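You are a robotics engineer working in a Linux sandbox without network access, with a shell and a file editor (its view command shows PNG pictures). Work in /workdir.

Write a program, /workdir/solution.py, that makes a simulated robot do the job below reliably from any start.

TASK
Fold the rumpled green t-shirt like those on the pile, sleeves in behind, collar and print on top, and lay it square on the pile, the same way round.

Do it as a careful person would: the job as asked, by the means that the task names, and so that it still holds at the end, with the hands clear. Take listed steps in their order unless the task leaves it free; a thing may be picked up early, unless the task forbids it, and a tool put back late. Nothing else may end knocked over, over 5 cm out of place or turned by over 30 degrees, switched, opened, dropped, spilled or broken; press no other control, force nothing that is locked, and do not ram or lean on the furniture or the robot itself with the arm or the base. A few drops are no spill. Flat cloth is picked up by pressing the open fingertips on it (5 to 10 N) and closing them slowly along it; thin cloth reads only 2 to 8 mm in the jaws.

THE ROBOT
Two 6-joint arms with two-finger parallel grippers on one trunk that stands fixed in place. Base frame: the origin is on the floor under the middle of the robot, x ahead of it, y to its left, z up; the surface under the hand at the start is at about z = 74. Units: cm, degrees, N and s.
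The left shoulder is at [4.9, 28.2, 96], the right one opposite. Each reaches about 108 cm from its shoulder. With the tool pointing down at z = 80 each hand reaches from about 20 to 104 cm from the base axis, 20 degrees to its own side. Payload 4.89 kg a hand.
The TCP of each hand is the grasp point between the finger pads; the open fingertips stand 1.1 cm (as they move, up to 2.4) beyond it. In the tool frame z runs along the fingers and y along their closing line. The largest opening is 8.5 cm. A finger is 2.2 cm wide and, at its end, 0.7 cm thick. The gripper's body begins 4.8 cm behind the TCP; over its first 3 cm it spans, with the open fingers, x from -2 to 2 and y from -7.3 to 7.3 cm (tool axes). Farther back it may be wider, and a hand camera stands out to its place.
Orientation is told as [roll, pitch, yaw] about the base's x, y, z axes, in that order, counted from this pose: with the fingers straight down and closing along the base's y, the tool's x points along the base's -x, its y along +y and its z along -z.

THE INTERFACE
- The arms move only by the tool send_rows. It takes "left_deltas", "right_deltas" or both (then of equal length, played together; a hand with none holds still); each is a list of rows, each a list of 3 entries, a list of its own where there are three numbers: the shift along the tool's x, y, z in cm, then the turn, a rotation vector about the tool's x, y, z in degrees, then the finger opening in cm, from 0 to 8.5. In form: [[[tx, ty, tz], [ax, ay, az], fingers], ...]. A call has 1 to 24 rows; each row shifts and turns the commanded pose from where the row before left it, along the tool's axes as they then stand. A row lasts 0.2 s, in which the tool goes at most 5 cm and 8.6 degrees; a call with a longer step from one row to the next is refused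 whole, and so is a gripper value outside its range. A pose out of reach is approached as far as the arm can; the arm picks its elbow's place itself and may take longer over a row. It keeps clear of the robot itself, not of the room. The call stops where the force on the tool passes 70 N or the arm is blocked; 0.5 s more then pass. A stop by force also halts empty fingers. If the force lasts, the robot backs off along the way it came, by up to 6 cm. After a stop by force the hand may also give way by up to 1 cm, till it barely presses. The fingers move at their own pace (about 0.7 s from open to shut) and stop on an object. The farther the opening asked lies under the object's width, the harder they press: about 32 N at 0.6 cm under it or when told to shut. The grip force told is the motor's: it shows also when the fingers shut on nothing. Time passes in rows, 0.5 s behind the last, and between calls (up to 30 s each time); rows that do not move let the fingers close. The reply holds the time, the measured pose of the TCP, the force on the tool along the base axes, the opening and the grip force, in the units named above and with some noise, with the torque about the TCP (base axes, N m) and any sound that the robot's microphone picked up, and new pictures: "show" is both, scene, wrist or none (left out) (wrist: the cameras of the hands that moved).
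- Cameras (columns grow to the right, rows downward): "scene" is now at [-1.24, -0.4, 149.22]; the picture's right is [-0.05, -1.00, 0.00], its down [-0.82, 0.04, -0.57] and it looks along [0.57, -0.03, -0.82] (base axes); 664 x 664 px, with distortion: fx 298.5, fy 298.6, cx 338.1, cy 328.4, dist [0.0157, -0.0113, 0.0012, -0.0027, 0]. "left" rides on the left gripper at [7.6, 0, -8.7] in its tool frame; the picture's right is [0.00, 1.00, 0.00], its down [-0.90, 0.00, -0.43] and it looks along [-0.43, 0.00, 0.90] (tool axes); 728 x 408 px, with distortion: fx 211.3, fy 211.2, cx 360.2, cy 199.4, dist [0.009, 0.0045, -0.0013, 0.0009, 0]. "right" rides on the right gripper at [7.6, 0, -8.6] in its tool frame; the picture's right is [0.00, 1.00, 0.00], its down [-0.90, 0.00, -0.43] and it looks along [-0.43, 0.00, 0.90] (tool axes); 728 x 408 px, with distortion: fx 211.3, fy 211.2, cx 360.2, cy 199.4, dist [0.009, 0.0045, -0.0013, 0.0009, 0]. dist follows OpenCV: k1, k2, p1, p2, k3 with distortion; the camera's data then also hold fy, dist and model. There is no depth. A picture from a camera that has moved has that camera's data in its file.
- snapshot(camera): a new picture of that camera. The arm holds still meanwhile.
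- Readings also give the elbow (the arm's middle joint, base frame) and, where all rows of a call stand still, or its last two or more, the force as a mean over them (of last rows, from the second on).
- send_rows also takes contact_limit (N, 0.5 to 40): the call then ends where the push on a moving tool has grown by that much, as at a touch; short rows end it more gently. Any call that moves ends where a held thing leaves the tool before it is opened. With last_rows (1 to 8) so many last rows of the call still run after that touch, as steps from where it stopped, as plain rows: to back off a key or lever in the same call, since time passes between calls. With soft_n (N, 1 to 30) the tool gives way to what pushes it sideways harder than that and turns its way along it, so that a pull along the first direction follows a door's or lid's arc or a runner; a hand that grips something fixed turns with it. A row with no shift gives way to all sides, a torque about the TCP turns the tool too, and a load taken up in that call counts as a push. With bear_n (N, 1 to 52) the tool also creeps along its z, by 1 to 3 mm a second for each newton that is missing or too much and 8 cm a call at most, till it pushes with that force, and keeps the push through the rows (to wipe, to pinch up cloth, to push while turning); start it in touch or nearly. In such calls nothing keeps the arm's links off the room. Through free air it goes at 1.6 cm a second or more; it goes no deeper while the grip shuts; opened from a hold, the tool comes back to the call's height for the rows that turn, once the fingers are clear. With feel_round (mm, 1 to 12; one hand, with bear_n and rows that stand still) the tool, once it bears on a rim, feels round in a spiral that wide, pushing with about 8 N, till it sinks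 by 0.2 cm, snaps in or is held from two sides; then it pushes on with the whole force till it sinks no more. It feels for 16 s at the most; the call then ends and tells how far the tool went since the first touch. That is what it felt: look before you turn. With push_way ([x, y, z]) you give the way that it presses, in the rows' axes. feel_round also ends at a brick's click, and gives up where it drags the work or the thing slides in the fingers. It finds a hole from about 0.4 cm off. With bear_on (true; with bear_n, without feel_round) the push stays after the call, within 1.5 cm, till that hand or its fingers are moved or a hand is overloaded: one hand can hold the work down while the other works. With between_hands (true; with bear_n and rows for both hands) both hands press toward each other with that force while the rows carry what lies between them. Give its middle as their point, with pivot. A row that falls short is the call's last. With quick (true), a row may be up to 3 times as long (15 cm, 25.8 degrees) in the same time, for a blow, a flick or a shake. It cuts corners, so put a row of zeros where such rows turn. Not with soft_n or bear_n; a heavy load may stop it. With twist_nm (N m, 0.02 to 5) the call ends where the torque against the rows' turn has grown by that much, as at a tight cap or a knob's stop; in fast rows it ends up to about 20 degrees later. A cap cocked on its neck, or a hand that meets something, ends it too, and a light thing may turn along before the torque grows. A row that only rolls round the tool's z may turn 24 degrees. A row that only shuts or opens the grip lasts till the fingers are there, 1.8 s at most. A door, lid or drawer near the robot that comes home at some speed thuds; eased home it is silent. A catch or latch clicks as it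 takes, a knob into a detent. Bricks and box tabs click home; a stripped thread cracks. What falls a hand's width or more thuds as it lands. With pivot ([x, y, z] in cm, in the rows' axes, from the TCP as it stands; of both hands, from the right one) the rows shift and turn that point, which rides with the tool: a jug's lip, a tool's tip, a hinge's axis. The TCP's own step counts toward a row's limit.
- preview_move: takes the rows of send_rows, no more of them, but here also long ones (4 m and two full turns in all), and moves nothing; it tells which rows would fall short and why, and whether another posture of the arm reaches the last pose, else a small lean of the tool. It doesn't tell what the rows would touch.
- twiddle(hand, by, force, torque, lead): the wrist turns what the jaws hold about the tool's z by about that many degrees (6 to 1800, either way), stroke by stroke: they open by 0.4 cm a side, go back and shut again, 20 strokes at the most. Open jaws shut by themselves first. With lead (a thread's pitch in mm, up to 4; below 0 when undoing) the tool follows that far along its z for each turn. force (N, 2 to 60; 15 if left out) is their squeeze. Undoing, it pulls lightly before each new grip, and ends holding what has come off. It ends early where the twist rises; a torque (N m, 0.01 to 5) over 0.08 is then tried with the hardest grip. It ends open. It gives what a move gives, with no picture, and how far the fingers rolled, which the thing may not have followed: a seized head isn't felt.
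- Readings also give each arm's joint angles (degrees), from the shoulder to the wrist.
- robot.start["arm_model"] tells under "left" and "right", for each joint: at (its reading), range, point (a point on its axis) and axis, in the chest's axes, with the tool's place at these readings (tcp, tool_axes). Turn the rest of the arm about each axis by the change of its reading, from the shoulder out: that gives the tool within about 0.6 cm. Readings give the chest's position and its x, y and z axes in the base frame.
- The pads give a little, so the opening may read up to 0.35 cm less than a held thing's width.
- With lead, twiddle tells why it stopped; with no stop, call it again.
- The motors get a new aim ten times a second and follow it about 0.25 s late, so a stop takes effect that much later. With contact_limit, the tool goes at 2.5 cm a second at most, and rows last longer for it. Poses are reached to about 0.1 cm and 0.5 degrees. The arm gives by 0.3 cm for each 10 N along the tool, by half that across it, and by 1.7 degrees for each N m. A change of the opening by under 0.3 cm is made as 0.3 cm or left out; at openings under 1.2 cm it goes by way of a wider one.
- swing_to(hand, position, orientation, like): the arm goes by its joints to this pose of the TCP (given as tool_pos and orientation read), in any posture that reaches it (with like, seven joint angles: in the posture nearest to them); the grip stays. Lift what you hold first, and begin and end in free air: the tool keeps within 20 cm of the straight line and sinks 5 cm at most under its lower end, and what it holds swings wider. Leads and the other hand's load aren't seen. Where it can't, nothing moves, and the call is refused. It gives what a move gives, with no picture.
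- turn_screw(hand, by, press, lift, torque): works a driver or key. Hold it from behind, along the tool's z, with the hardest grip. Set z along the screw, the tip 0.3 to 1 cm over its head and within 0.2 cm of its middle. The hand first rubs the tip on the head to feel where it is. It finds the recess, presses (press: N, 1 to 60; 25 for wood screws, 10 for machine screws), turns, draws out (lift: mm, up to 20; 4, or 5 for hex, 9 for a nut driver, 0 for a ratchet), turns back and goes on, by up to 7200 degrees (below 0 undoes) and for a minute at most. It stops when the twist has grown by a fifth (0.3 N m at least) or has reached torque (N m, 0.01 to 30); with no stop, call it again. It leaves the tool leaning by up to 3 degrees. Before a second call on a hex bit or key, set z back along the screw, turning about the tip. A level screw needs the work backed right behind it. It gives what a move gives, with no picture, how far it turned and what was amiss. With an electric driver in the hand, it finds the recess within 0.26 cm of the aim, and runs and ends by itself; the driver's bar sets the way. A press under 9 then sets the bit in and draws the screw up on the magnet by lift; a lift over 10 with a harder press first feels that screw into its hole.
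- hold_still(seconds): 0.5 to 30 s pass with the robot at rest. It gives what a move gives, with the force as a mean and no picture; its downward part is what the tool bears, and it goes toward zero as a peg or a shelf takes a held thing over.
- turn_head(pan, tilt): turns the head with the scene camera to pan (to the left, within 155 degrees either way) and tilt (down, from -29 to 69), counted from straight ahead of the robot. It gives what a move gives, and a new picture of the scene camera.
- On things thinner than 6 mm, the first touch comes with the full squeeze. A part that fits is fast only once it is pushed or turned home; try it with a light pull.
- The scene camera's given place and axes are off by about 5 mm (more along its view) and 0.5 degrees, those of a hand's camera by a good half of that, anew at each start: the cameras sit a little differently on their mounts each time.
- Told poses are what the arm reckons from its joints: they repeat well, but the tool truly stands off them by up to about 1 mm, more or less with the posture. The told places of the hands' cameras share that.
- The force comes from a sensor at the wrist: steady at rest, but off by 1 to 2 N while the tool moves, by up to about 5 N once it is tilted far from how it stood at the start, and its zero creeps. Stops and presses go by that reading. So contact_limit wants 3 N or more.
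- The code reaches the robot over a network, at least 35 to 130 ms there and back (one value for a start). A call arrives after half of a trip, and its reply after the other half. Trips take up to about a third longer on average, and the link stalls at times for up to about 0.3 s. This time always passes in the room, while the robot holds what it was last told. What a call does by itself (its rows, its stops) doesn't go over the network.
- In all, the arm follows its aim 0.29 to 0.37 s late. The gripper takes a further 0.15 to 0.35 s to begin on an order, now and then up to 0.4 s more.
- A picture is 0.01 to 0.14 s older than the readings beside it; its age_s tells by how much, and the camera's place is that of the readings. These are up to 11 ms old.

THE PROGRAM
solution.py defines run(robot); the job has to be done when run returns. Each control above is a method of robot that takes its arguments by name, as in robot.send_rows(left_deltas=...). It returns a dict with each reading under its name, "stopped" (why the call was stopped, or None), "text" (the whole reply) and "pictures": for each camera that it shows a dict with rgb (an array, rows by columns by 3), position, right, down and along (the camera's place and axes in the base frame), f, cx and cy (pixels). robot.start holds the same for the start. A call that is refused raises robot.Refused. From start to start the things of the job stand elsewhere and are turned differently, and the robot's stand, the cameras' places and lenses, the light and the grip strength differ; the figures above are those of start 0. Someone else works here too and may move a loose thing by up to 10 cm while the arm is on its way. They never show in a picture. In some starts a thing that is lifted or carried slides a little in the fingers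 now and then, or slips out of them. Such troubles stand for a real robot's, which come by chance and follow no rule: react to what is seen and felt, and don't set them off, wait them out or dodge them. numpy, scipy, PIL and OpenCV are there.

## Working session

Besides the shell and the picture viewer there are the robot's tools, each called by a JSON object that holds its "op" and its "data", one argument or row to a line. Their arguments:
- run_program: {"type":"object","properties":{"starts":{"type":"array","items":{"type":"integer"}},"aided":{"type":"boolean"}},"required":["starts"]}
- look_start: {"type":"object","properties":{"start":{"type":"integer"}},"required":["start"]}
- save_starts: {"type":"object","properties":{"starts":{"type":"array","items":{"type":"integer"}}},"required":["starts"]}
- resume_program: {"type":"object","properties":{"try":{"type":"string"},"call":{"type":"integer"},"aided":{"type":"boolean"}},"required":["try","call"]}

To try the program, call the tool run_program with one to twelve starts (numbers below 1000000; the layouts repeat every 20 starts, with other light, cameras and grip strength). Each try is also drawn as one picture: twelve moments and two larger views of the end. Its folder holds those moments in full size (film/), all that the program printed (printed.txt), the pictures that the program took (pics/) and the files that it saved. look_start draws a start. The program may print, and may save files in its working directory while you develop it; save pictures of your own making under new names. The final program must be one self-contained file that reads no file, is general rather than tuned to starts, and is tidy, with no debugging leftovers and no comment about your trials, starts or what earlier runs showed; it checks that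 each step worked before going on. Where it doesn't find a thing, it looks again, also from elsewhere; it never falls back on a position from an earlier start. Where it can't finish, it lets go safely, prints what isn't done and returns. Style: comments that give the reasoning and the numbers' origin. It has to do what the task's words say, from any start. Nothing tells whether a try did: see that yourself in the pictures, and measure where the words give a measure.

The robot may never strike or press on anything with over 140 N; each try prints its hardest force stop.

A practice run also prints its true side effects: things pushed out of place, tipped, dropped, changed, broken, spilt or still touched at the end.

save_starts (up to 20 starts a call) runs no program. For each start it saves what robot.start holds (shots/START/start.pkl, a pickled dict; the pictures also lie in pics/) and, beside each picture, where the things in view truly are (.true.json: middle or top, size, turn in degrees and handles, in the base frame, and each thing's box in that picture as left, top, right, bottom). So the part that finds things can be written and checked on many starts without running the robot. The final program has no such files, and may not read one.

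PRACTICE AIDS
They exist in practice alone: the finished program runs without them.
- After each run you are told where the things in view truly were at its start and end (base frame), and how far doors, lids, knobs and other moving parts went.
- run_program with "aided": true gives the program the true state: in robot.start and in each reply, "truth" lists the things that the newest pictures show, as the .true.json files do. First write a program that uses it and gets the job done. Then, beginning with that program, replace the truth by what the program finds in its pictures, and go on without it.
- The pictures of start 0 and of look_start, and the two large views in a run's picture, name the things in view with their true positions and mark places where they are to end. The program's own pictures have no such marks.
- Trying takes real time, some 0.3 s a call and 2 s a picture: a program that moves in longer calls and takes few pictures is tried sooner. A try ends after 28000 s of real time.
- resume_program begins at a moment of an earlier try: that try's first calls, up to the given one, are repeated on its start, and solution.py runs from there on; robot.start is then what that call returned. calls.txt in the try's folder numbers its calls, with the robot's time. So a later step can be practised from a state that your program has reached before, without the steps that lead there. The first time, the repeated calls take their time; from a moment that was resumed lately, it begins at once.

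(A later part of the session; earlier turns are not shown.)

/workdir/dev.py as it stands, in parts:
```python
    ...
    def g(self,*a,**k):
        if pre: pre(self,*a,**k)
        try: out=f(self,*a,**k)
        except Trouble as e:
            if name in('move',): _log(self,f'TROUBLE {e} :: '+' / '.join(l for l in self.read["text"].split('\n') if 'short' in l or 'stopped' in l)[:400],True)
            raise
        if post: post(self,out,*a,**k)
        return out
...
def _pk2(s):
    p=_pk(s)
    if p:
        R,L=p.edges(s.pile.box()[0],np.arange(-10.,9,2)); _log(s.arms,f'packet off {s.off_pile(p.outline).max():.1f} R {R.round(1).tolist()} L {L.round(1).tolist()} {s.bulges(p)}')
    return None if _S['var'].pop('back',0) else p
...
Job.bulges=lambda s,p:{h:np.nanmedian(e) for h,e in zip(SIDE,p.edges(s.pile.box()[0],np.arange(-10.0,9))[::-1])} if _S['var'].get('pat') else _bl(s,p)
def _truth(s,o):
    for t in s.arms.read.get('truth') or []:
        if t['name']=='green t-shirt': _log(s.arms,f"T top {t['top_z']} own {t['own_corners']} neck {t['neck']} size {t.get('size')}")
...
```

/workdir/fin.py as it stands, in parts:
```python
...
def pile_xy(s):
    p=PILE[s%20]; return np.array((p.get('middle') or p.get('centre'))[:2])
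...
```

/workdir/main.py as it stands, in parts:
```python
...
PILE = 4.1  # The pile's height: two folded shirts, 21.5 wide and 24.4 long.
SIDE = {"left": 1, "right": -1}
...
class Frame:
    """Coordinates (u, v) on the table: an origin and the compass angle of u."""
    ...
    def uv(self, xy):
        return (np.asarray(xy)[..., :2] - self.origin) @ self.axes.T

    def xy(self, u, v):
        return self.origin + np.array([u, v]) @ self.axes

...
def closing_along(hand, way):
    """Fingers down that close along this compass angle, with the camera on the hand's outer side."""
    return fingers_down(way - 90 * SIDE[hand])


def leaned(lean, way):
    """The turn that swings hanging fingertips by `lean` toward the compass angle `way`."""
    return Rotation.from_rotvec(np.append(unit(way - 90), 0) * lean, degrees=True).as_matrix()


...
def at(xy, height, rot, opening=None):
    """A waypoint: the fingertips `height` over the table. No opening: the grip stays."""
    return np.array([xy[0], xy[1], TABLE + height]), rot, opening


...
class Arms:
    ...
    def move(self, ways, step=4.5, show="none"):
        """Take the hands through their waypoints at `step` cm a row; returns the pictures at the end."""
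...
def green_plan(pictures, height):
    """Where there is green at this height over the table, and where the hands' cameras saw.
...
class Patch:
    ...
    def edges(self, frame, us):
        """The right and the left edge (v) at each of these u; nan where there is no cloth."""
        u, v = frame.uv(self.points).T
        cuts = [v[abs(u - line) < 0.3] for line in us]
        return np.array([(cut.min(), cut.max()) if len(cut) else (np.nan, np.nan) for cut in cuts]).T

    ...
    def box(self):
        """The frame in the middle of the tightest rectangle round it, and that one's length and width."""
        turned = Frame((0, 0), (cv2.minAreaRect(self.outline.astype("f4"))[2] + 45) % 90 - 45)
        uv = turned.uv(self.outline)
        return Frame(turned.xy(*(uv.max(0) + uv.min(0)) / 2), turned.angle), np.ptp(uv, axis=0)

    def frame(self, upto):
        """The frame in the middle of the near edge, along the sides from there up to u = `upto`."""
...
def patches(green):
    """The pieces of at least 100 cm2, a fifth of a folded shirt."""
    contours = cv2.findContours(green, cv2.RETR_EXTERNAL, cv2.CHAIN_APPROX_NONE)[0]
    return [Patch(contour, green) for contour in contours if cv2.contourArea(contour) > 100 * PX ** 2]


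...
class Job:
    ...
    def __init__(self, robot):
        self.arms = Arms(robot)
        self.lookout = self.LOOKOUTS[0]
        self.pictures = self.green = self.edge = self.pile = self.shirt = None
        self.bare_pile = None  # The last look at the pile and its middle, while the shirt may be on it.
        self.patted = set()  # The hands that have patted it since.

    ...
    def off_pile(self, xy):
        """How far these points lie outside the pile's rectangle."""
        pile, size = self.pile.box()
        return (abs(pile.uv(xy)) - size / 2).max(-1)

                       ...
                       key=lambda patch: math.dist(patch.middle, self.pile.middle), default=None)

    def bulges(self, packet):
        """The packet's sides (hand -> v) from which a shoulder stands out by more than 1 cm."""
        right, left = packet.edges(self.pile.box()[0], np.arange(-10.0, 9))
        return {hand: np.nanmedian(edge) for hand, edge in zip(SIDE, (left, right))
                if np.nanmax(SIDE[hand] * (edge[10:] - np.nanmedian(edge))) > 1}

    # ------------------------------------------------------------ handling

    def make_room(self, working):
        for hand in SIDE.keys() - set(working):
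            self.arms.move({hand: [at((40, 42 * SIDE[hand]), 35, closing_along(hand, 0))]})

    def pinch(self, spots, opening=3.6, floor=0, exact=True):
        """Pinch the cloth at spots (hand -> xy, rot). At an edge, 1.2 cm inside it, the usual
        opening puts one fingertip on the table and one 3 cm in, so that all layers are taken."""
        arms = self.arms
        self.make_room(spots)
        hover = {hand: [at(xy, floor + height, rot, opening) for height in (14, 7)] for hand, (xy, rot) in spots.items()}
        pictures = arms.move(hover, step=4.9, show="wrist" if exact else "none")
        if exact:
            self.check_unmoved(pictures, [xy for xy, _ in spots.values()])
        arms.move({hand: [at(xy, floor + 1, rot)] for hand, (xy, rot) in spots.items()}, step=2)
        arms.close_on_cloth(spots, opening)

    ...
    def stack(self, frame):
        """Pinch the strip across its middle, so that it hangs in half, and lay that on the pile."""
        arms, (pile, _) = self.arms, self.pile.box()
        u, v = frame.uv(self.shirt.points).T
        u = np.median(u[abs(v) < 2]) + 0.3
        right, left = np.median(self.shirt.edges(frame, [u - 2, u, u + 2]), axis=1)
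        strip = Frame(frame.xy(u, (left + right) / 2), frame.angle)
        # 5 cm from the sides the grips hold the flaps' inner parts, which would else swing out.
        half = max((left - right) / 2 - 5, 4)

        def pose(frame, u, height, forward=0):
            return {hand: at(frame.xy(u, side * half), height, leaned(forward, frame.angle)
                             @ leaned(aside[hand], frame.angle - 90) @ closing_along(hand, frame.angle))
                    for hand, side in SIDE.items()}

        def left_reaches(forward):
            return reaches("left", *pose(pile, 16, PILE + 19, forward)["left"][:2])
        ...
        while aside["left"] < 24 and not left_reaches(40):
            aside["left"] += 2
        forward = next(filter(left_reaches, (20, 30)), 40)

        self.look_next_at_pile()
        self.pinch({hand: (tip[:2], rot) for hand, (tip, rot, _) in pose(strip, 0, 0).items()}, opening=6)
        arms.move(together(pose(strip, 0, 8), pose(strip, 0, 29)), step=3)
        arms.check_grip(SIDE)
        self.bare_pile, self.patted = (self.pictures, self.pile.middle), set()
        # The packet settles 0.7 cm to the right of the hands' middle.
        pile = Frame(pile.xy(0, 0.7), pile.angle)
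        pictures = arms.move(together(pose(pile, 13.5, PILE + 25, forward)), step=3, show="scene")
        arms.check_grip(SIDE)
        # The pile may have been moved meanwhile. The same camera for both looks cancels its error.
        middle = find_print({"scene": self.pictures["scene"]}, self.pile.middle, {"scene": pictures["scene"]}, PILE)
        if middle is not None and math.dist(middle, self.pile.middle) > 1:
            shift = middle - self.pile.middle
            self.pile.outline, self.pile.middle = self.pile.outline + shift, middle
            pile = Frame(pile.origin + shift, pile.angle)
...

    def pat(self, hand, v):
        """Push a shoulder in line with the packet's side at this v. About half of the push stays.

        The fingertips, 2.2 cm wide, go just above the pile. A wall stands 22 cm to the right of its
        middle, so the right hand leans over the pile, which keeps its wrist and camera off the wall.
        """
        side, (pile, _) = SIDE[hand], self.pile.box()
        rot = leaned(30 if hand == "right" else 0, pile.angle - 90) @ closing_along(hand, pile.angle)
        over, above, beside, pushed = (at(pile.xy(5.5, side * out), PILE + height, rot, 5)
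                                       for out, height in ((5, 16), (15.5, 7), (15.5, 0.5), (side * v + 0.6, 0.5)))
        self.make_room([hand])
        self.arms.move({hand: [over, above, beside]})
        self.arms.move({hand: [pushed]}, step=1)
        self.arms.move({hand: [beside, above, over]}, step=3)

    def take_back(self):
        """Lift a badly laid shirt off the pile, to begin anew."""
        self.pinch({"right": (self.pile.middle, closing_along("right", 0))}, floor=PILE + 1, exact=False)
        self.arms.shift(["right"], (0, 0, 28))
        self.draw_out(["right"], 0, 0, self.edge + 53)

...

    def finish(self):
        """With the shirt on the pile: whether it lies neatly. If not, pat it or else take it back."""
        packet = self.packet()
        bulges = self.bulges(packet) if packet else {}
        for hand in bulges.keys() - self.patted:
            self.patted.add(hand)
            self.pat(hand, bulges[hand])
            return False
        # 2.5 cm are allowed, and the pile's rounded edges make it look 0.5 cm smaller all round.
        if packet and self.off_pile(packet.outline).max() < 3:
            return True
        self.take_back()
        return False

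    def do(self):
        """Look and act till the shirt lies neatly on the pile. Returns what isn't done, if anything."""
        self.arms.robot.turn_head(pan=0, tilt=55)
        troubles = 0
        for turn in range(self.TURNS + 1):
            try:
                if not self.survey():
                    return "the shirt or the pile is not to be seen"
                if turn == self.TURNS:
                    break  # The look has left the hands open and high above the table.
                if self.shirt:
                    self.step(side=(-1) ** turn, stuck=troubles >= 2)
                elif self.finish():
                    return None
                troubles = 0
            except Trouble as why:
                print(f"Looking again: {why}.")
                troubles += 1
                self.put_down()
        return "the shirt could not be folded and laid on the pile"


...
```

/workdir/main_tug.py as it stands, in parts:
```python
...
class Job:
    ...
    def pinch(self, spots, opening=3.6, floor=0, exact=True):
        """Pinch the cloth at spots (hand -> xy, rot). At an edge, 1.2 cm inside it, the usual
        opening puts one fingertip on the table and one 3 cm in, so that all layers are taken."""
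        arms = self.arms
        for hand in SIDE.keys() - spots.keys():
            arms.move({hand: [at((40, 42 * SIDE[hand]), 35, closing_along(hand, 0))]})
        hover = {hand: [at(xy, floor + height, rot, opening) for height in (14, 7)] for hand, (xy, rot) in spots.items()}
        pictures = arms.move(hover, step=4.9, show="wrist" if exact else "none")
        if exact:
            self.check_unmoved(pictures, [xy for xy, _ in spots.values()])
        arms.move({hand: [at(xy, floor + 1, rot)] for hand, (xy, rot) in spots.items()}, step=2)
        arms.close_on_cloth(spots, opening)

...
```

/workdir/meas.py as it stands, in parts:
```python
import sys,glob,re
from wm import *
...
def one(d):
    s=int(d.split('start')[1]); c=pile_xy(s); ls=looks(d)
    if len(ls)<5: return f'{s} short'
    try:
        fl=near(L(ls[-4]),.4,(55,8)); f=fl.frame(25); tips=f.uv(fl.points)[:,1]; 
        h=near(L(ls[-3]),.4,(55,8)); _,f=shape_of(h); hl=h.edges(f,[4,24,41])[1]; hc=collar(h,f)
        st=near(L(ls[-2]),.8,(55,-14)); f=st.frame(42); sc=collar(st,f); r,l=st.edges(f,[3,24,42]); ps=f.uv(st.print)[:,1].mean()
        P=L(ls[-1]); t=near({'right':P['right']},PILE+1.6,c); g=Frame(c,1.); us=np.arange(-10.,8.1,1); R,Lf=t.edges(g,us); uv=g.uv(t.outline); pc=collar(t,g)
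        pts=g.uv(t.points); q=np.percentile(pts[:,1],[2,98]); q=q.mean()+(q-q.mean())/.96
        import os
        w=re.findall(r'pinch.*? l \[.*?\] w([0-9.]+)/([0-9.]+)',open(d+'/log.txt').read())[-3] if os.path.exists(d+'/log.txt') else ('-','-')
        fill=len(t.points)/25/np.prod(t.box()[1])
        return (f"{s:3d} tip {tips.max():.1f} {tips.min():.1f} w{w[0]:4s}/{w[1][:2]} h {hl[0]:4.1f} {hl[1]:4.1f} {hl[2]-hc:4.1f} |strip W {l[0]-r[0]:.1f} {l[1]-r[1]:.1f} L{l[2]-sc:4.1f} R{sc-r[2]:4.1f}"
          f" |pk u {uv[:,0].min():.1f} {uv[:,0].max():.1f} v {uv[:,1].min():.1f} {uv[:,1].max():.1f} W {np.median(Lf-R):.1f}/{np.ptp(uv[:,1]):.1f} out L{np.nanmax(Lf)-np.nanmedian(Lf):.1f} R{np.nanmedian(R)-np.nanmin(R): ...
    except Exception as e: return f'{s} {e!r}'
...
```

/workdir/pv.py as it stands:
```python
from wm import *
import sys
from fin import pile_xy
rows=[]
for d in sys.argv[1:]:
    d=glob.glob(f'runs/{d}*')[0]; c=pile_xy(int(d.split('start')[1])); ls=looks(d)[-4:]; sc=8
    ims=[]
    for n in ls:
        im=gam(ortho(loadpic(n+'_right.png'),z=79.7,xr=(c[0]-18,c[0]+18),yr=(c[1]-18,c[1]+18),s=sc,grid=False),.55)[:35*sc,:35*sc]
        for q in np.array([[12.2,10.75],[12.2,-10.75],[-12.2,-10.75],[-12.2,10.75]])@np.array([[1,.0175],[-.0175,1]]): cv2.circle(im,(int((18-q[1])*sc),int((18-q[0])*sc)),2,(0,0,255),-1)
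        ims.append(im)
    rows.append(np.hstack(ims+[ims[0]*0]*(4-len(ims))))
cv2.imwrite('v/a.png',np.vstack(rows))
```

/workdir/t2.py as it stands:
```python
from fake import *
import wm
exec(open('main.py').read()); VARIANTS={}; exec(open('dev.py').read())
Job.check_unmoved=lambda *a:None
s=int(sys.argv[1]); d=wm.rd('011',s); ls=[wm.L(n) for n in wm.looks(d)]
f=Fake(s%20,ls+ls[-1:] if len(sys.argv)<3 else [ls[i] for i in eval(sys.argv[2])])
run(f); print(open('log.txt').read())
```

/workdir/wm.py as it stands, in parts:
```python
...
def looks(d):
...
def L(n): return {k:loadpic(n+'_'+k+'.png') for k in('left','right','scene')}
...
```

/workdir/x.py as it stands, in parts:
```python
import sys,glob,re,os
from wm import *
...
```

```bash
cd /workdir; for s in 11 6 13 5 0 7 10 14 19 8; do echo "== $s"; grep -E 'packet|PAT|TROUBLE|END' runs/029_start$s/log.txt | cut -c1-330 | sed 's/np.float64//g; s/00000[0-9]*//g;s/99999[0-9]*//g'; grep 'T top' runs/029_start$s/log.txt | tail -3 | awk '{printf $5" "}'; echo; done; python pv.py 029_start11 029_start6 029_start13 029_start5
```

```text
== 11
[c41 124s/755] packet off 1.4 R [-9.0, -9.2, -9.4, -9.8, -9.8, -10.0, -10.0, -9.8, -9.6, -9.6] L [10.2, 10.6, 10.6, 10.8, 11.2, 11.4, 11.4, 11.4, 11.2, 11.0] {'left': (11.2), 'right': (-9.5)}
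[c41 124s/755] PAT
[c46 138s/778] packet off 1.4 R [-9.0, -9.0, -9.4, -9.8, -9.8, -10.0, -10.0, -9.8, -9.6, -9.6] L [10.2, 10.6, 10.8, 11.0, 11.2, 11.6, 11.6, 11.6, 11.2, 11.0] {'left': (11.2), 'right': (-9.5)}
[c46 138s/778] PAT
[c51 155s/808] packet off 1.6 R [-8.8, -8.8, -9.2, -9.4, -9.6, -9.6, -9.6, -9.4, -9.2, -9.0] L [10.6, 11.0, 11.0, 11.4, 11.8, 12.0, 12.0, 12.0, 11.8, 11.6] {'left': (11.6), 'right': (-9.3)}
[c51 155s/808] END None
81.9 81.8 82.0 
== 6
[c41 117s/675] packet off 1.6 R [-9.3, -9.3, -9.3, -9.7, -9.7, -9.7, -9.9, -10.1, -10.3, -9.9] L [10.1, 10.1, 10.5, 10.7, 10.9, 11.1, 11.3, 11.5, 11.5, 11.5] {'left': (10.9), 'right': (-9.6)}
[c41 117s/675] PAT
[c46 129s/700] packet off 1.6 R [-9.3, -9.3, -9.3, -9.7, -9.7, -9.7, -9.9, -10.1, -10.3, -9.9] L [10.1, 10.1, 10.5, 10.5, 10.9, 11.1, 11.1, 11.3, 11.5, 11.5] {'left': (10.9), 'right': (-9.6)}
[c46 129s/700] PAT
[c51 145s/737] packet off 2.4 R [-9.1, -8.9, -8.9, -9.1, -9.3, -9.3, -9.1, -8.9, -8.7, -8.5] L [10.3, 10.5, 10.9, 11.3, 11.7, 11.9, 11.9, 12.3, 12.5, 12.7] {'left': (11.7), 'right': (-9.0)}
[c51 145s/737] END None
82.4 82.4 82.5 
== 13
[c41 123s/811] packet off 1.2 R [-9.0, -9.0, -9.4, -9.8, -9.8, -9.8, -9.8, -9.8, -10.0, -10.2] L [10.0, 10.2, 10.4, 10.6, 10.8, 11.0, 11.4, 11.6, 11.6, 11.6] {'left': (11.), 'right': (-9.7)}
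[c41 123s/811] PAT
[c46 137s/842] packet off 1.6 R [-8.8, -9.0, -9.4, -9.6, -9.6, -9.6, -9.6, -9.4, -9.2, -9.2] L [10.2, 10.4, 10.6, 10.8, 11.2, 11.4, 11.8, 12.0, 12.0, 12.0] {'left': (11.4), 'right': (-9.3)}
[c46 137s/842] PAT
[c51 150s/864] packet off 1.4 R [-9.0, -9.0, -9.4, -9.6, -9.6, -9.6, -9.6, -9.4, -9.2, -9.2] L [10.0, 10.2, 10.6, 10.8, 11.2, 11.4, 11.6, 11.8, 11.8, 11.6] {'left': (11.2), 'right': (-9.3)}
[c51 150s/864] END None
82.8 82.9 82.9 
== 5
[c41 118s/719] packet off 1.4 R [-9.5, -9.5, -9.5, -9.9, -10.5, -11.1, -11.5, -11.7, -11.9, -11.9] L [9.7, 9.9, 9.9, 9.9, 9.9, 10.3, 10.5, 10.7, 10.7, 10.7] {'left': (10.1), 'right': (-10.8)}
[c41 118s/719] PAT
[c43 122s/722] TROUBLE a hand fell short of its aim :: left hand out of reach, approached as far as the arm can: row 8 (row 8: the arm would meet the other arm; short by 2.2 cm and 1.0 degrees) F[0.9, 0.2] l [49.0, -41.9, 21.3] w5.03/0.2 r [40.0, -42.0, 35.0] w8.53/0.1
[c44 124s/728] packet off 1.6 R [-9.5, -9.5, -9.5, -9.9, -10.7, -11.1, -11.5, -11.7, -11.9, -12.1] L [9.7, 9.9, 9.9, 9.9, 9.9, 10.1, 10.5, 10.7, 10.7, 10.7] {'left': (10.1), 'right': (-10.8)}
[c44 124s/728] PAT
[c49 140s/760] packet off 1.2 R [-9.5, -9.5, -9.5, -9.9, -10.5, -11.1, -11.3, -11.5, -11.7, -11.7] L [9.7, 9.9, 9.9, 9.9, 9.9, 10.3, 10.5, 10.7, 10.7, 10.7] {'left': (10.1), 'right': (-10.8)}
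[c49 140s/760] END None
82.3 82.3 82.3 
== 0
[c63 192s/1047] packet off 1.6 R [-9.1, -9.1, -9.5, -9.7, -9.7, -10.1, -10.3, -10.5, -10.5, -10.7] L [10.5, 10.3, 10.1, 10.1, 10.3, 10.5, 10.5, 10.3, 10.5, 10.5] {}
[c63 192s/1047] END None
76.6 77.1 81.9 
== 7
[c81 244s/1286] packet off 1.6 R [-9.6, -9.6, -9.6, -9.8, -10.2, -10.6, -11.0, -11.2, -11.2, -11.2] L [9.6, 9.6, 9.8, 10.2, 10.4, 10.4, 10.4, 10.4, 10.6, 10.8] {}
[c81 244s/1287] END None
76.4 77.7 82.6 
== 10
[c101 308s/1792] packet off 1.0 R [-9.1, -9.3, -9.5, -9.9, -10.1, -10.5, -10.7, -11.1, -11.1, -11.1] L [10.7, 10.7, 10.9, 10.7, 10.9, 10.9, 11.1, 11.1, 11.1, 11.3] {}
[c101 308s/1792] END None
76.8 78.1 81.7 
== 14
[c103 314s/1631] packet off 1.2 R [-9.1, -9.1, -9.5, -9.9, -10.1, -10.5, -10.9, -11.3, -11.5, -11.3] L [10.7, 10.7, 10.7, 10.7, 10.7, 10.9, 10.9, 10.9, 10.9, 10.9] {'right': (-10.2)}
[c103 314s/1631] PAT
[c108 329s/1657] packet off 1.2 R [-9.1, -9.1, -9.5, -9.9, -10.1, -10.3, -10.5, -10.7, -10.9, -10.5] L [10.7, 10.7, 10.5, 10.7, 10.7, 10.7, 10.9, 10.9, 10.9, 10.9] {}
[c108 329s/1657] END None
77.6 81.9 82.0 
== 19
[c43 122s/753] packet off 3.8 R [-9.1, -9.1, -9.5, -9.7, -9.9, -9.9, -9.9, -9.7, -9.7, -9.5] L [9.9, 10.1, 10.1, 10.5, 11.1, 11.5, 11.9, 12.1, 12.5, 12.5] {'left': (11.3)}
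[c43 122s/753] PAT
[c159 481s/2427] packet off 0.8 R [-8.9, -8.9, -9.3, -9.7, -9.7, -9.9, -9.7, -9.7, -9.5, -9.5] L [9.7, 9.9, 9.9, 10.1, 10.3, 10.5, 10.9, 10.9, 10.9, 10.7] {}
[c159 481s/2427] END None
77.1 77.1 82.2 
== 8
[c41 112s/650] packet off 1.8 R [-9.2, -9.0, -9.4, -9.6, -9.8, -9.8, -9.8, -10.0, -10.0, -9.8] L [9.8, 9.8, 10.0, 10.0, 10.2, 10.4, 10.6, 10.4, 10.6, 10.4] {}
[c142 438s/2076] packet off 0.8 R [-9.6, -9.6, -9.6, -9.6, -9.8, -9.8, -10.0, -9.8, -10.0, -10.0] L [9.6, 9.8, 10.0, 10.0, 10.2, 10.4, 10.6, 11.0, 11.2, 11.2] {}
[c142 438s/2076] END None
76.9 77.3 82.3 
```

View /workdir/v/a.png

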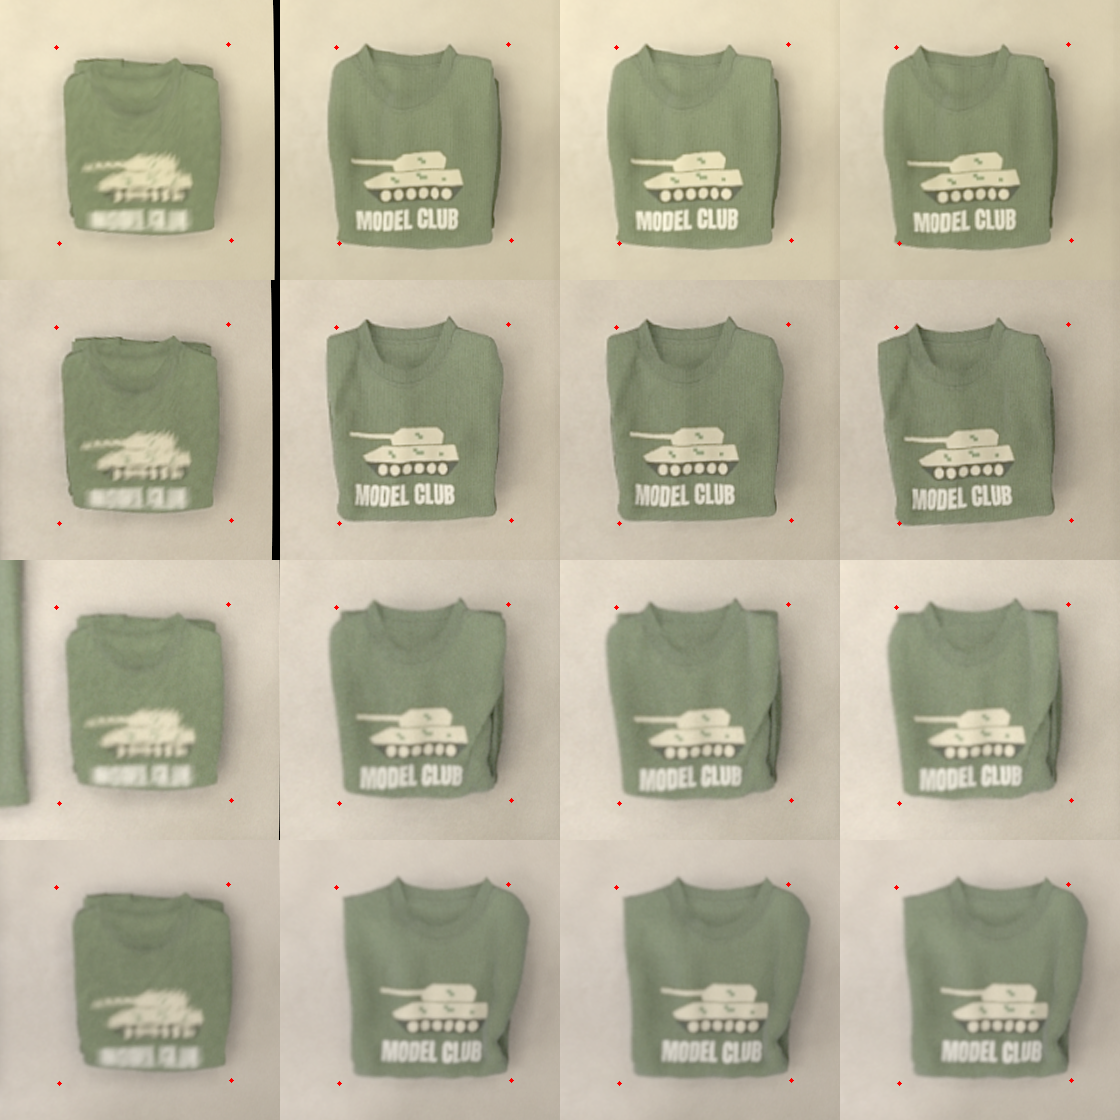

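```bash
cd /workdir && python - <<'E'
s=open('main.py').read()
def rep(a,b):
    global s
    assert s.count(a)==1,a
    s=s.replace(a,b)
def cut(a,b,new):
    global s
    i=s.index(a); j=s.index(b,i); s=s[:i]+new+s[j:]
cut('    def bulges(self','    # ------------------------------------------------------------ handling','')
cut('    def make_room(self','    def pinch(self','')
rep('''        self.make_room(spots)
''','''        for hand in SIDE.keys() - spots.keys():
            arms.move({hand: [at((40, 42 * SIDE[hand]), 35, closing_along(hand, 0))]})
''')
cut('    def pat(self','    def take_back','''    def pat(self, side):
        """Push the packet's right shoulder in toward its side at v = `side`; about half of that stays.

        The fingertips, 2.2 cm wide, stop at the pile's edge, as the pile slides easily. A wall stands
        22 cm from its middle, so the hand leans over the pile, which keeps wrist and camera clear.
        """
        pile, _ = self.pile.box()
        rot = leaned(30, pile.angle - 90) @ closing_along("right", pile.angle)
        over, above, beside, pushed = (at(pile.xy(5.5, v), PILE + height, rot, 5) for v, height in
                                       ((-5, 16), (-15.5, 7), (-15.5, 0.5), (min(side - 0.3, -11), 0.5)))
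        self.patted = True
        self.arms.move({"right": [over, above, beside]})
        self.arms.move({"right": [pushed]}, step=1)
        self.arms.move({"right": [beside, above, over]}, step=3)

''')
cut('    def finish(self','    def do(self','''    def finish(self):
        """With the shirt on the pile: whether it lies neatly. If not, pat it or else take it back."""
        packet = self.packet()
        if packet:
            # The right shoulder tends to spread while the strip hangs; 1.5 cm are allowed.
            edge = packet.edges(self.pile.box()[0], np.arange(-10.0, 9))[0]
            if np.nanmedian(edge) - np.nanmin(edge) > 1 and not self.patted:
                self.pat(np.nanmedian(edge))
                return False
            # 2.5 cm are allowed, and the pile's rounded edges make it look 0.5 cm smaller all round.
            if self.off_pile(packet.outline).max() < 3:
                return True
        self.take_back()
        return False

''')
rep("self.patted = set()  # The hands that have patted it since.","self.patted = False")
rep("(self.pictures, self.pile.middle), set()","(self.pictures, self.pile.middle), False")
open('main.py','w').write(s)
open('main_v6.py','w').write(s)
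rep('''(left + right) / 2), frame.angle)''','''(left + right) / 2 - 0.65), frame.angle)''')
rep('''half = max((left - right) / 2 - 5, 4)''','''half = max((left - right) / 2 - 4.35, 4)''')
rep('''pile.xy(0, 0.7)''','''pile.xy(0, 0.7 - 0.65)''')
open('main.py','w').write(s)
s=open('dev.py').read()
cut('_bl=Job','def _truth','')
rep(" {s.bulges(p)}","")
open('dev.py','w').write(s)
s=open('meas.py').read()
rep("ls=looks(d)\n","ls=looks(d); ls=ls[:-1] if os.path.exists(d+'/log.txt') and 'PAT' in open(d+'/log.txt').read() else ls\n")
rep("import sys,glob,re","import sys,glob,re,os"); rep("        import os\n","")
open('meas.py','w').write(s)
E
cat > prof.py <<'E'
# mean side profiles of the packet before any pat, by run
import sys,glob,re,os
from wm import *
from fin import pile_xy
exec(open('main.py').read())
from multiprocessing import Pool
def near(P,z,xy): return min(patches(green_plan(P,z)[0]),key=lambda p:math.dist(p.middle,xy))
def one(d):
    s=int(d.split('start')[1]); c=pile_xy(s); ls=looks(d); log=open(d+'/log.txt').read() if os.path.exists(d+'/log.txt') else ''
    k=-2 if 'PAT' in log else -1
    if len(ls)>8: return None
    t=near({'right':L(ls[k])['right']},PILE+1.6,c); g=Frame(c,1.); R,Lf=t.edges(g,np.arange(-10.,8.1,1)); z=re.findall(r'T top (\S+) own (\[\[.*?\]\])',log)
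    o=np.array(eval(z[k][1])) if z else np.full((4,3),np.nan)
    return np.r_[R,Lf,np.nanmedian(R)-np.nanmin(R),np.nanmax(Lf)-np.nanmedian(Lf),np.ptp(g.uv(t.outline),axis=0),len(t.points)/25/np.prod(t.box()[1]),float(z[k][0]) if z else np.nan,o[:2,1]-c[1],s]
np.set_printoptions(linewidth=200,suppress=True)
for r in sys.argv[1:]:
    with Pool(2) as p: A=np.array([x for x in p.map(one,sorted(sum((glob.glob(f'runs/{q}_*') for q in r.split('+')),[]))) if x is not None])
    print(r,len(A),'R',A[:,:19:3].mean(0).round(1),'L',A[:,19:38:3].mean(0).round(1))
    print('   '+' '.join(f'{n} {A[:,38+i].mean():.2f}±{A[:,38+i].std():.2f}[{A[:,38+i].min():.1f},{A[:,38+i].max():.1f}]' for i,n in enumerate('oR oL len W fill top hemL hemR'.split())))
E
python prof.py 016+018 020 022 023; python t2.py 51 > t2.out 2>&1; tail -5 t2.out | cut -c1-200; ./mk.sh "{'all':dict(turns=9)}"
```

```text
016+018 24 R [ -9.1  -9.4  -9.9 -10.2 -10.5 -10.8 -10.8] L [10.3 10.1 10.2 10.4 10.5 10.8 10.7]
   oR 0.75±0.39[0.2,1.6] oL 0.49±0.22[0.2,1.0] len 25.09±0.34[24.6,25.8] W 21.90±0.73[20.9,23.6] fill 0.90±0.02[0.9,0.9] top nan±nan[nan,nan] hemL nan±nan[nan,nan] hemR nan±nan[nan,nan]
020 12 R [ -9.4  -9.6 -10.1 -10.5 -10.7 -10.9 -10.9] L [10.1  9.9 10.  10.3 10.6 10.8 10.8]
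   oR 0.63±0.39[0.2,1.4] oL 0.54±0.39[0.2,1.6] len 25.16±0.39[24.5,25.6] W 21.97±0.90[20.4,24.3] fill 0.90±0.02[0.9,0.9] top 82.14±0.52[81.6,83.4] hemL 4.32±1.57[2.1,7.6] hemR -5.02±1.56[-8.1,-1.7]
022 11 R [ -9.2  -9.5 -10.2 -10.6 -10.9 -11.3 -11.3] L [10.1 10.  10.  10.1 10.3 10.4 10.4]
   oR 0.83±0.47[0.2,1.7] oL 0.48±0.28[0.1,0.9] len 25.09±0.23[24.8,25.5] W 22.05±0.92[20.5,23.7] fill 0.90±0.02[0.9,0.9] top 81.95±0.45[81.5,83.3] hemL 3.59±0.79[1.8,4.7] hemR -4.71±0.77[-6.0,-3.2]
023 12 R [ -9.4  -9.6 -10.3 -10.8 -11.3 -11.6 -11.4] L [10.3 10.2 10.3 10.5 10.8 10.9 11. ]
   oR 0.91±0.51[0.2,2.0] oL 0.49±0.22[0.2,0.9] len 24.88±0.31[24.4,25.6] W 22.80±0.80[21.2,23.9] fill 0.89±0.02[0.9,0.9] top 82.28±0.47[81.7,83.5] hemL 4.48±1.01[2.5,5.8] hemR -6.43±2.32[-12.6,-4.4]
print shift [-0.  0.]
print shift [1.4 0.4]
[c41 86s/7] packet off 1.2 R [-10.8, -10.8, -11.2, -11.6, -11.6, -11.2, -11.2, -11.0, -10.6, -10.2] L [9.4, 9.4, 9.6, 9.6, 9.8, 10.2, 10.2, 10.2, 10.2, 10.0]
[c41 86s/7] END None

built
```

{"op": "run_program", "data": {
  "starts": [112,113,114,115,116,117,118,119,120,123,122,129],
  "aided": true
}}

```text
start 112: the program ran to its end; ended at 125 s after 43 calls; force stops 0; side effects: none; picture: runs/030_start112/film.png
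truly, at the start (base frame, cm): green t-shirt middle [55.3, -5.5, 74.9], its own corners (two of the hem, then the upper outer ends) [[46.0, -13.3, 74.2], [33.5, 4.8, 74.3], [69.3, 18.5, 74.2], [52.0, -26.2, 74.1]], the middle of its top edge [74.7, -10.1, 74.2], 69% lying open; box of collar cards middle [91.4, -25.5, 76.5], turned -87.0 degrees; folded green t-shirt middle [48.4, -42.8, 77.1], turned -89.0 degrees; folded green t-shirt middle [49.2, -42.3, 75.0], turned -91.0 degrees; box of shirt bags middle [91.4, -48.5, 76.0], turned -92.0 degrees
truly, at the end (base frame, cm): green t-shirt middle [47.8, -42.6, 79.5], its own corners (two of the hem, then the upper outer ends) [[59.5, -39.0, 79.2], [59.9, -48.0, 79.1], [53.8, -39.7, 80.6], [53.6, -40.7, 78.6]], the middle of its top edge [59.8, -44.5, 79.0], 26% lying open; folded green t-shirt middle [48.4, -42.8, 77.1], turned -89.0 degrees; folded green t-shirt middle [49.2, -42.3, 75.0], turned -91.0 degrees
done

start 113: the program ran to its end; ended at 129 s after 43 calls; force stops 0; side effects: none; picture: runs/030_start113/film.png
truly, at the start (base frame, cm): green t-shirt middle [54.1, 6.4, 74.9], its own corners (two of the hem, then the upper outer ends) [[45.0, -1.7, 74.2], [32.0, 16.0, 74.3], [67.3, 30.8, 74.2], [51.4, -14.4, 74.1]], the middle of its top edge [73.6, 2.4, 74.2], 68% lying open; box of size stickers middle [86.4, 41.5, 75.7], turned -97.0 degrees; folded green t-shirt middle [43.4, -37.8, 77.1], turned -89.0 degrees; box of swing tags middle [86.4, 54.5, 76.2], turned -86.0 degrees; folded green t-shirt middle [44.2, -37.3, 75.0], turned -91.0 degrees
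truly, at the end (base frame, cm): green t-shirt middle [42.0, -37.9, 79.5], its own corners (two of the hem, then the upper outer ends) [[52.7, -34.7, 79.6], [51.9, -42.5, 79.9], [47.8, -36.6, 80.3], [48.6, -37.5, 78.9]], the middle of its top edge [53.8, -39.2, 78.6], 28% lying open; folded green t-shirt middle [43.4, -37.8, 77.1], turned -89.0 degrees; folded green t-shirt middle [44.2, -37.3, 75.0], turned -91.0 degrees
done

start 114: the program ran to its end; ended at 138 s after 43 calls; force stops 0; side effects: none; picture: runs/030_start114/film.png
truly, at the start (base frame, cm): green t-shirt middle [53.0, -0.4, 74.9], its own corners (two of the hem, then the upper outer ends) [[46.5, -10.7, 74.2], [29.1, 2.7, 74.3], [59.0, 26.7, 74.2], [56.2, -21.1, 74.1]], the middle of its top edge [72.9, 1.2, 74.2], 69% lying open; folded green t-shirt middle [43.4, -42.8, 77.1], turned -89.0 degrees; folded green t-shirt middle [44.2, -42.3, 75.0], turned -91.0 degrees; box of collar cards middle [86.4, -25.5, 76.5], turned -87.0 degrees; box of shirt bags middle [86.4, -48.5, 76.0], turned -92.0 degrees
truly, at the end (base frame, cm): green t-shirt middle [42.6, -42.5, 79.4], its own corners (two of the hem, then the upper outer ends) [[53.2, -39.1, 79.5], [52.9, -47.7, 80.1], [48.2, -41.2, 80.8], [47.6, -44.3, 79.4]], the middle of its top edge [54.7, -42.0, 78.3], 28% lying open; folded green t-shirt middle [43.4, -42.8, 77.1], turned -89.0 degrees; folded green t-shirt middle [44.2, -42.3, 75.0], turned -91.0 degrees
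done

start 115: the program ran to its end; ended at 146 s after 47 calls; force stops 0; side effects: none; picture: runs/030_start115/film.png
truly, at the start (base frame, cm): green t-shirt middle [53.0, 3.4, 74.9], its own corners (two of the hem, then the upper outer ends) [[41.3, 0.2, 74.2], [37.5, 21.8, 74.3], [75.8, 19.2, 74.2], [41.3, -14.0, 74.1]], the middle of its top edge [68.7, -9.0, 74.2], 68% lying open; folded green t-shirt middle [48.4, -37.8, 77.1], turned -89.0 degrees; folded green t-shirt middle [49.2, -37.3, 75.0], turned -91.0 degrees; box of size stickers middle [91.4, 41.5, 75.7], turned -97.0 degrees; box of swing tags middle [91.4, 54.5, 76.2], turned -86.0 degrees
truly, at the end (base frame, cm): green t-shirt middle [47.9, -37.7, 79.5], its own corners (two of the hem, then the upper outer ends) [[59.7, -35.3, 78.9], [60.1, -43.0, 79.4], [52.5, -34.2, 79.9], [53.1, -36.7, 78.8]], the middle of its top edge [60.1, -39.5, 79.3], 27% lying open; folded green t-shirt middle [48.4, -37.8, 77.1], turned -89.0 degrees; folded green t-shirt middle [49.2, -37.3, 75.0], turned -91.0 degrees
done

start 116: the program ran to its end; ended at 128 s after 43 calls; force stops 0; side effects: none; picture: runs/030_start116/film.png
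truly, at the start (base frame, cm): green t-shirt middle [55.8, -2.5, 74.9], its own corners (two of the hem, then the upper outer ends) [[45.9, -9.5, 74.2], [34.9, 9.5, 74.3], [71.8, 20.2, 74.3], [50.7, -22.9, 74.1]], the middle of its top edge [74.7, -8.8, 74.2], 68% lying open; folded green t-shirt middle [48.4, -37.8, 77.1], turned -89.0 degrees; folded green t-shirt middle [49.2, -37.3, 75.0], turned -91.0 degrees; box of size stickers middle [91.4, 41.5, 75.7], turned -97.0 degrees; box of collar cards middle [91.4, -20.5, 76.5], turned -87.0 degrees; box of swing tags middle [91.4, 54.5, 76.2], turned -86.0 degrees; box of shirt bags middle [91.4, -43.5, 76.0], turned -92.0 degrees
truly, at the end (base frame, cm): green t-shirt middle [48.2, -38.1, 79.4], its own corners (two of the hem, then the upper outer ends) [[59.8, -34.5, 79.2], [60.2, -45.1, 79.2], [54.1, -38.6, 80.4], [54.0, -36.1, 79.2]], the middle of its top edge [60.2, -39.1, 78.7], 28% lying open; folded green t-shirt middle [48.4, -37.8, 77.1], turned -89.0 degrees; folded green t-shirt middle [49.2, -37.3, 75.0], turned -91.0 degrees
done

start 117: the program ran to its end; ended at 135 s after 43 calls; force stops 0; side effects: none; picture: runs/030_start117/film.png
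truly, at the start (base frame, cm): green t-shirt middle [61.6, 0.7, 74.9], its own corners (two of the hem, then the upper outer ends) [[53.1, -8.1, 74.2], [38.8, 8.6, 74.3], [73.0, 25.9, 74.2], [60.4, -20.3, 74.1]], the middle of its top edge [81.4, -1.9, 74.2], 68% lying open; folded green t-shirt middle [53.4, -42.8, 77.1], turned -89.0 degrees; folded green t-shirt middle [54.2, -42.3, 75.0], turned -91.0 degrees; box of collar cards middle [96.4, -25.5, 76.5], turned -87.0 degrees; box of shirt bags middle [96.4, -48.5, 76.0], turned -92.0 degrees; box of size stickers middle [96.4, 36.5, 75.7], turned -97.0 degrees
truly, at the end (base frame, cm): green t-shirt middle [52.9, -42.2, 79.3], its own corners (two of the hem, then the upper outer ends) [[63.6, -37.0, 79.6], [64.7, -46.7, 79.1], [58.1, -40.7, 79.3], [60.1, -39.7, 78.7]], the middle of its top edge [65.1, -43.5, 78.9], 29% lying open; folded green t-shirt middle [53.4, -42.8, 77.1], turned -89.0 degrees; folded green t-shirt middle [54.2, -42.3, 75.0], turned -91.0 degrees
done

start 118: the program ran to its end; ended at 138 s after 43 calls; force stops 0; side effects: none; picture: runs/030_start118/film.png
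truly, at the start (base frame, cm): green t-shirt middle [52.5, -0.3, 74.9], its own corners (two of the hem, then the upper outer ends) [[41.0, -4.0, 74.2], [36.2, 17.4, 74.3], [74.5, 16.6, 74.3], [41.6, -18.2, 74.1]], the middle of its top edge [68.8, -11.9, 74.2], 68% lying open; folded green t-shirt middle [48.4, -42.8, 77.1], turned -89.0 degrees; folded green t-shirt middle [49.2, -42.3, 75.0], turned -91.0 degrees; box of shirt bags middle [91.4, -48.5, 76.0], turned -92.0 degrees; box of collar cards middle [91.4, -25.5, 76.5], turned -87.0 degrees
truly, at the end (base frame, cm): green t-shirt middle [47.3, -43.2, 79.4], its own corners (two of the hem, then the upper outer ends) [[59.5, -39.6, 78.9], [58.2, -48.1, 79.2], [52.8, -40.8, 80.4], [52.9, -42.8, 78.6]], the middle of its top edge [59.5, -44.9, 78.7], 27% lying open; folded green t-shirt middle [48.4, -42.8, 77.1], turned -89.0 degrees; folded green t-shirt middle [49.2, -42.3, 75.0], turned -91.0 degrees
done

start 119: the program ran to its end; ended at 127 s after 43 calls; force stops 0; side effects: none; picture: runs/030_start119/film.png
truly, at the start (base frame, cm): green t-shirt middle [57.3, 1.4, 74.9], its own corners (two of the hem, then the upper outer ends) [[45.6, -1.5, 74.2], [42.2, 20.2, 74.3], [80.4, 16.8, 74.2], [45.3, -15.8, 74.1]], the middle of its top edge [72.8, -11.3, 74.2], 68% lying open; folded green t-shirt middle [53.4, -42.8, 77.1], turned -89.0 degrees; folded green t-shirt middle [54.2, -42.3, 75.0], turned -91.0 degrees; box of collar cards middle [96.4, -25.5, 76.5], turned -87.0 degrees
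truly, at the end (base frame, cm): green t-shirt middle [53.2, -42.2, 79.3], its own corners (two of the hem, then the upper outer ends) [[64.4, -37.8, 78.9], [64.7, -47.6, 79.2], [58.5, -41.6, 79.2], [61.2, -39.5, 78.7]], the middle of its top edge [65.4, -43.5, 78.9], 28% lying open; folded green t-shirt middle [53.4, -42.8, 77.1], turned -89.0 degrees; folded green t-shirt middle [54.2, -42.3, 75.0], turned -91.0 degrees
done

start 120: the program ran to its end; ended at 132 s after 43 calls; force stops 0; side effects: none; picture: runs/030_start120/film.png
truly, at the start (base frame, cm): green t-shirt middle [45.2, -1.3, 74.9], its own corners (two of the hem, then the upper outer ends) [[35.3, -8.3, 74.2], [24.3, 10.7, 74.3], [61.2, 21.4, 74.2], [40.1, -21.7, 74.1]], the middle of its top edge [64.1, -7.5, 74.2], 69% lying open; folded green t-shirt middle [43.4, -37.8, 77.1], turned -89.0 degrees; folded green t-shirt middle [44.2, -37.3, 75.0], turned -91.0 degrees; box of collar cards middle [86.4, -20.5, 76.5], turned -87.0 degrees; box of size stickers middle [86.4, 41.5, 75.7], turned -97.0 degrees; box of shirt bags middle [86.4, -43.5, 76.0], turned -92.0 degrees; box of swing tags middle [86.4, 54.5, 76.2], turned -86.0 degrees
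truly, at the end (base frame, cm): green t-shirt middle [42.7, -37.6, 79.4], its own corners (two of the hem, then the upper outer ends) [[53.9, -34.9, 78.9], [53.6, -43.6, 79.0], [48.3, -35.9, 80.0], [47.7, -39.4, 79.1]], the middle of its top edge [54.7, -38.8, 78.3], 28% lying open; folded green t-shirt middle [43.4, -37.8, 77.1], turned -89.0 degrees; folded green t-shirt middle [44.2, -37.3, 75.0], turned -91.0 degrees
done

start 123: the program ran to its end; ended at 141 s after 47 calls; force stops 0; side effects: none; picture: runs/030_start123/film.png
truly, at the start (base frame, cm): green t-shirt middle [56.3, 0.7, 74.9], its own corners (two of the hem, then the upper outer ends) [[47.2, -7.4, 74.2], [34.2, 10.4, 74.3], [69.6, 25.0, 74.2], [53.5, -20.1, 74.1]], the middle of its top edge [75.8, -3.4, 74.2], 68% lying open; folded green t-shirt middle [48.4, -42.8, 77.1], turned -89.0 degrees; folded green t-shirt middle [49.2, -42.3, 75.0], turned -91.0 degrees; box of size stickers middle [91.4, 36.5, 75.7], turned -97.0 degrees; box of swing tags middle [91.4, 49.5, 76.2], turned -86.0 degrees
truly, at the end (base frame, cm): green t-shirt middle [47.7, -42.2, 79.4], its own corners (two of the hem, then the upper outer ends) [[59.7, -38.4, 79.0], [58.4, -46.7, 79.1], [53.9, -40.5, 79.6], [52.9, -42.5, 78.7]], the middle of its top edge [60.5, -42.3, 78.5], 27% lying open; folded green t-shirt middle [48.4, -42.8, 77.1], turned -89.0 degrees; folded green t-shirt middle [49.2, -42.3, 75.0], turned -91.0 degrees
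done

start 122: the program ran to its end; ended at 126 s after 43 calls; force stops 0; side effects: none; picture: runs/030_start122/film.png
truly, at the start (base frame, cm): green t-shirt middle [55.3, -0.3, 74.9], its own corners (two of the hem, then the upper outer ends) [[45.6, -7.6, 74.2], [34.2, 11.1, 74.3], [70.7, 22.8, 74.2], [50.9, -20.8, 74.1]], the middle of its top edge [74.5, -6.0, 74.2], 68% lying open; folded green t-shirt middle [48.4, -42.8, 77.1], turned -89.0 degrees; folded green t-shirt middle [49.2, -42.3, 75.0], turned -91.0 degrees; box of size stickers middle [91.4, 36.5, 75.7], turned -97.0 degrees; box of swing tags middle [91.4, 49.5, 76.2], turned -86.0 degrees; box of collar cards middle [91.4, -25.5, 76.5], turned -87.0 degrees
truly, at the end (base frame, cm): green t-shirt middle [48.0, -43.6, 79.2], its own corners (two of the hem, then the upper outer ends) [[59.7, -39.9, 79.5], [59.0, -47.4, 79.3], [55.0, -42.8, 79.2], [54.1, -42.2, 78.6]], the middle of its top edge [59.9, -44.7, 79.2], 29% lying open; folded green t-shirt middle [48.4, -42.8, 77.1], turned -89.0 degrees; folded green t-shirt middle [49.2, -42.3, 75.0], turned -91.0 degrees
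done

start 129: the program ran to its end; ended at 125 s after 44 calls; force stops 0; side effects: none; picture: runs/030_start129/film.png
truly, at the start (base frame, cm): green t-shirt middle [54.0, 7.1, 74.9], its own corners (two of the hem, then the upper outer ends) [[42.9, 2.1, 74.2], [35.9, 22.9, 74.3], [74.1, 26.1, 74.2], [45.0, -11.9, 74.1]], the middle of its top edge [71.3, -2.8, 74.2], 68% lying open; folded green t-shirt middle [48.4, -37.8, 77.1], turned -89.0 degrees; folded green t-shirt middle [49.2, -37.3, 75.0], turned -91.0 degrees; box of size stickers middle [91.4, 41.5, 75.7], turned -97.0 degrees; box of collar cards middle [91.4, -20.5, 76.5], turned -87.0 degrees; box of swing tags middle [91.4, 54.5, 76.2], turned -86.0 degrees
truly, at the end (base frame, cm): green t-shirt middle [47.9, -37.8, 79.3], its own corners (two of the hem, then the upper outer ends) [[58.8, -35.2, 79.2], [58.4, -42.2, 79.2], [54.0, -36.4, 80.5], [54.3, -39.6, 78.7]], the middle of its top edge [60.3, -38.6, 78.2], 28% lying open; folded green t-shirt middle [48.4, -37.8, 77.1], turned -89.0 degrees; folded green t-shirt middle [49.2, -37.3, 75.0], turned -91.0 degrees
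done
```

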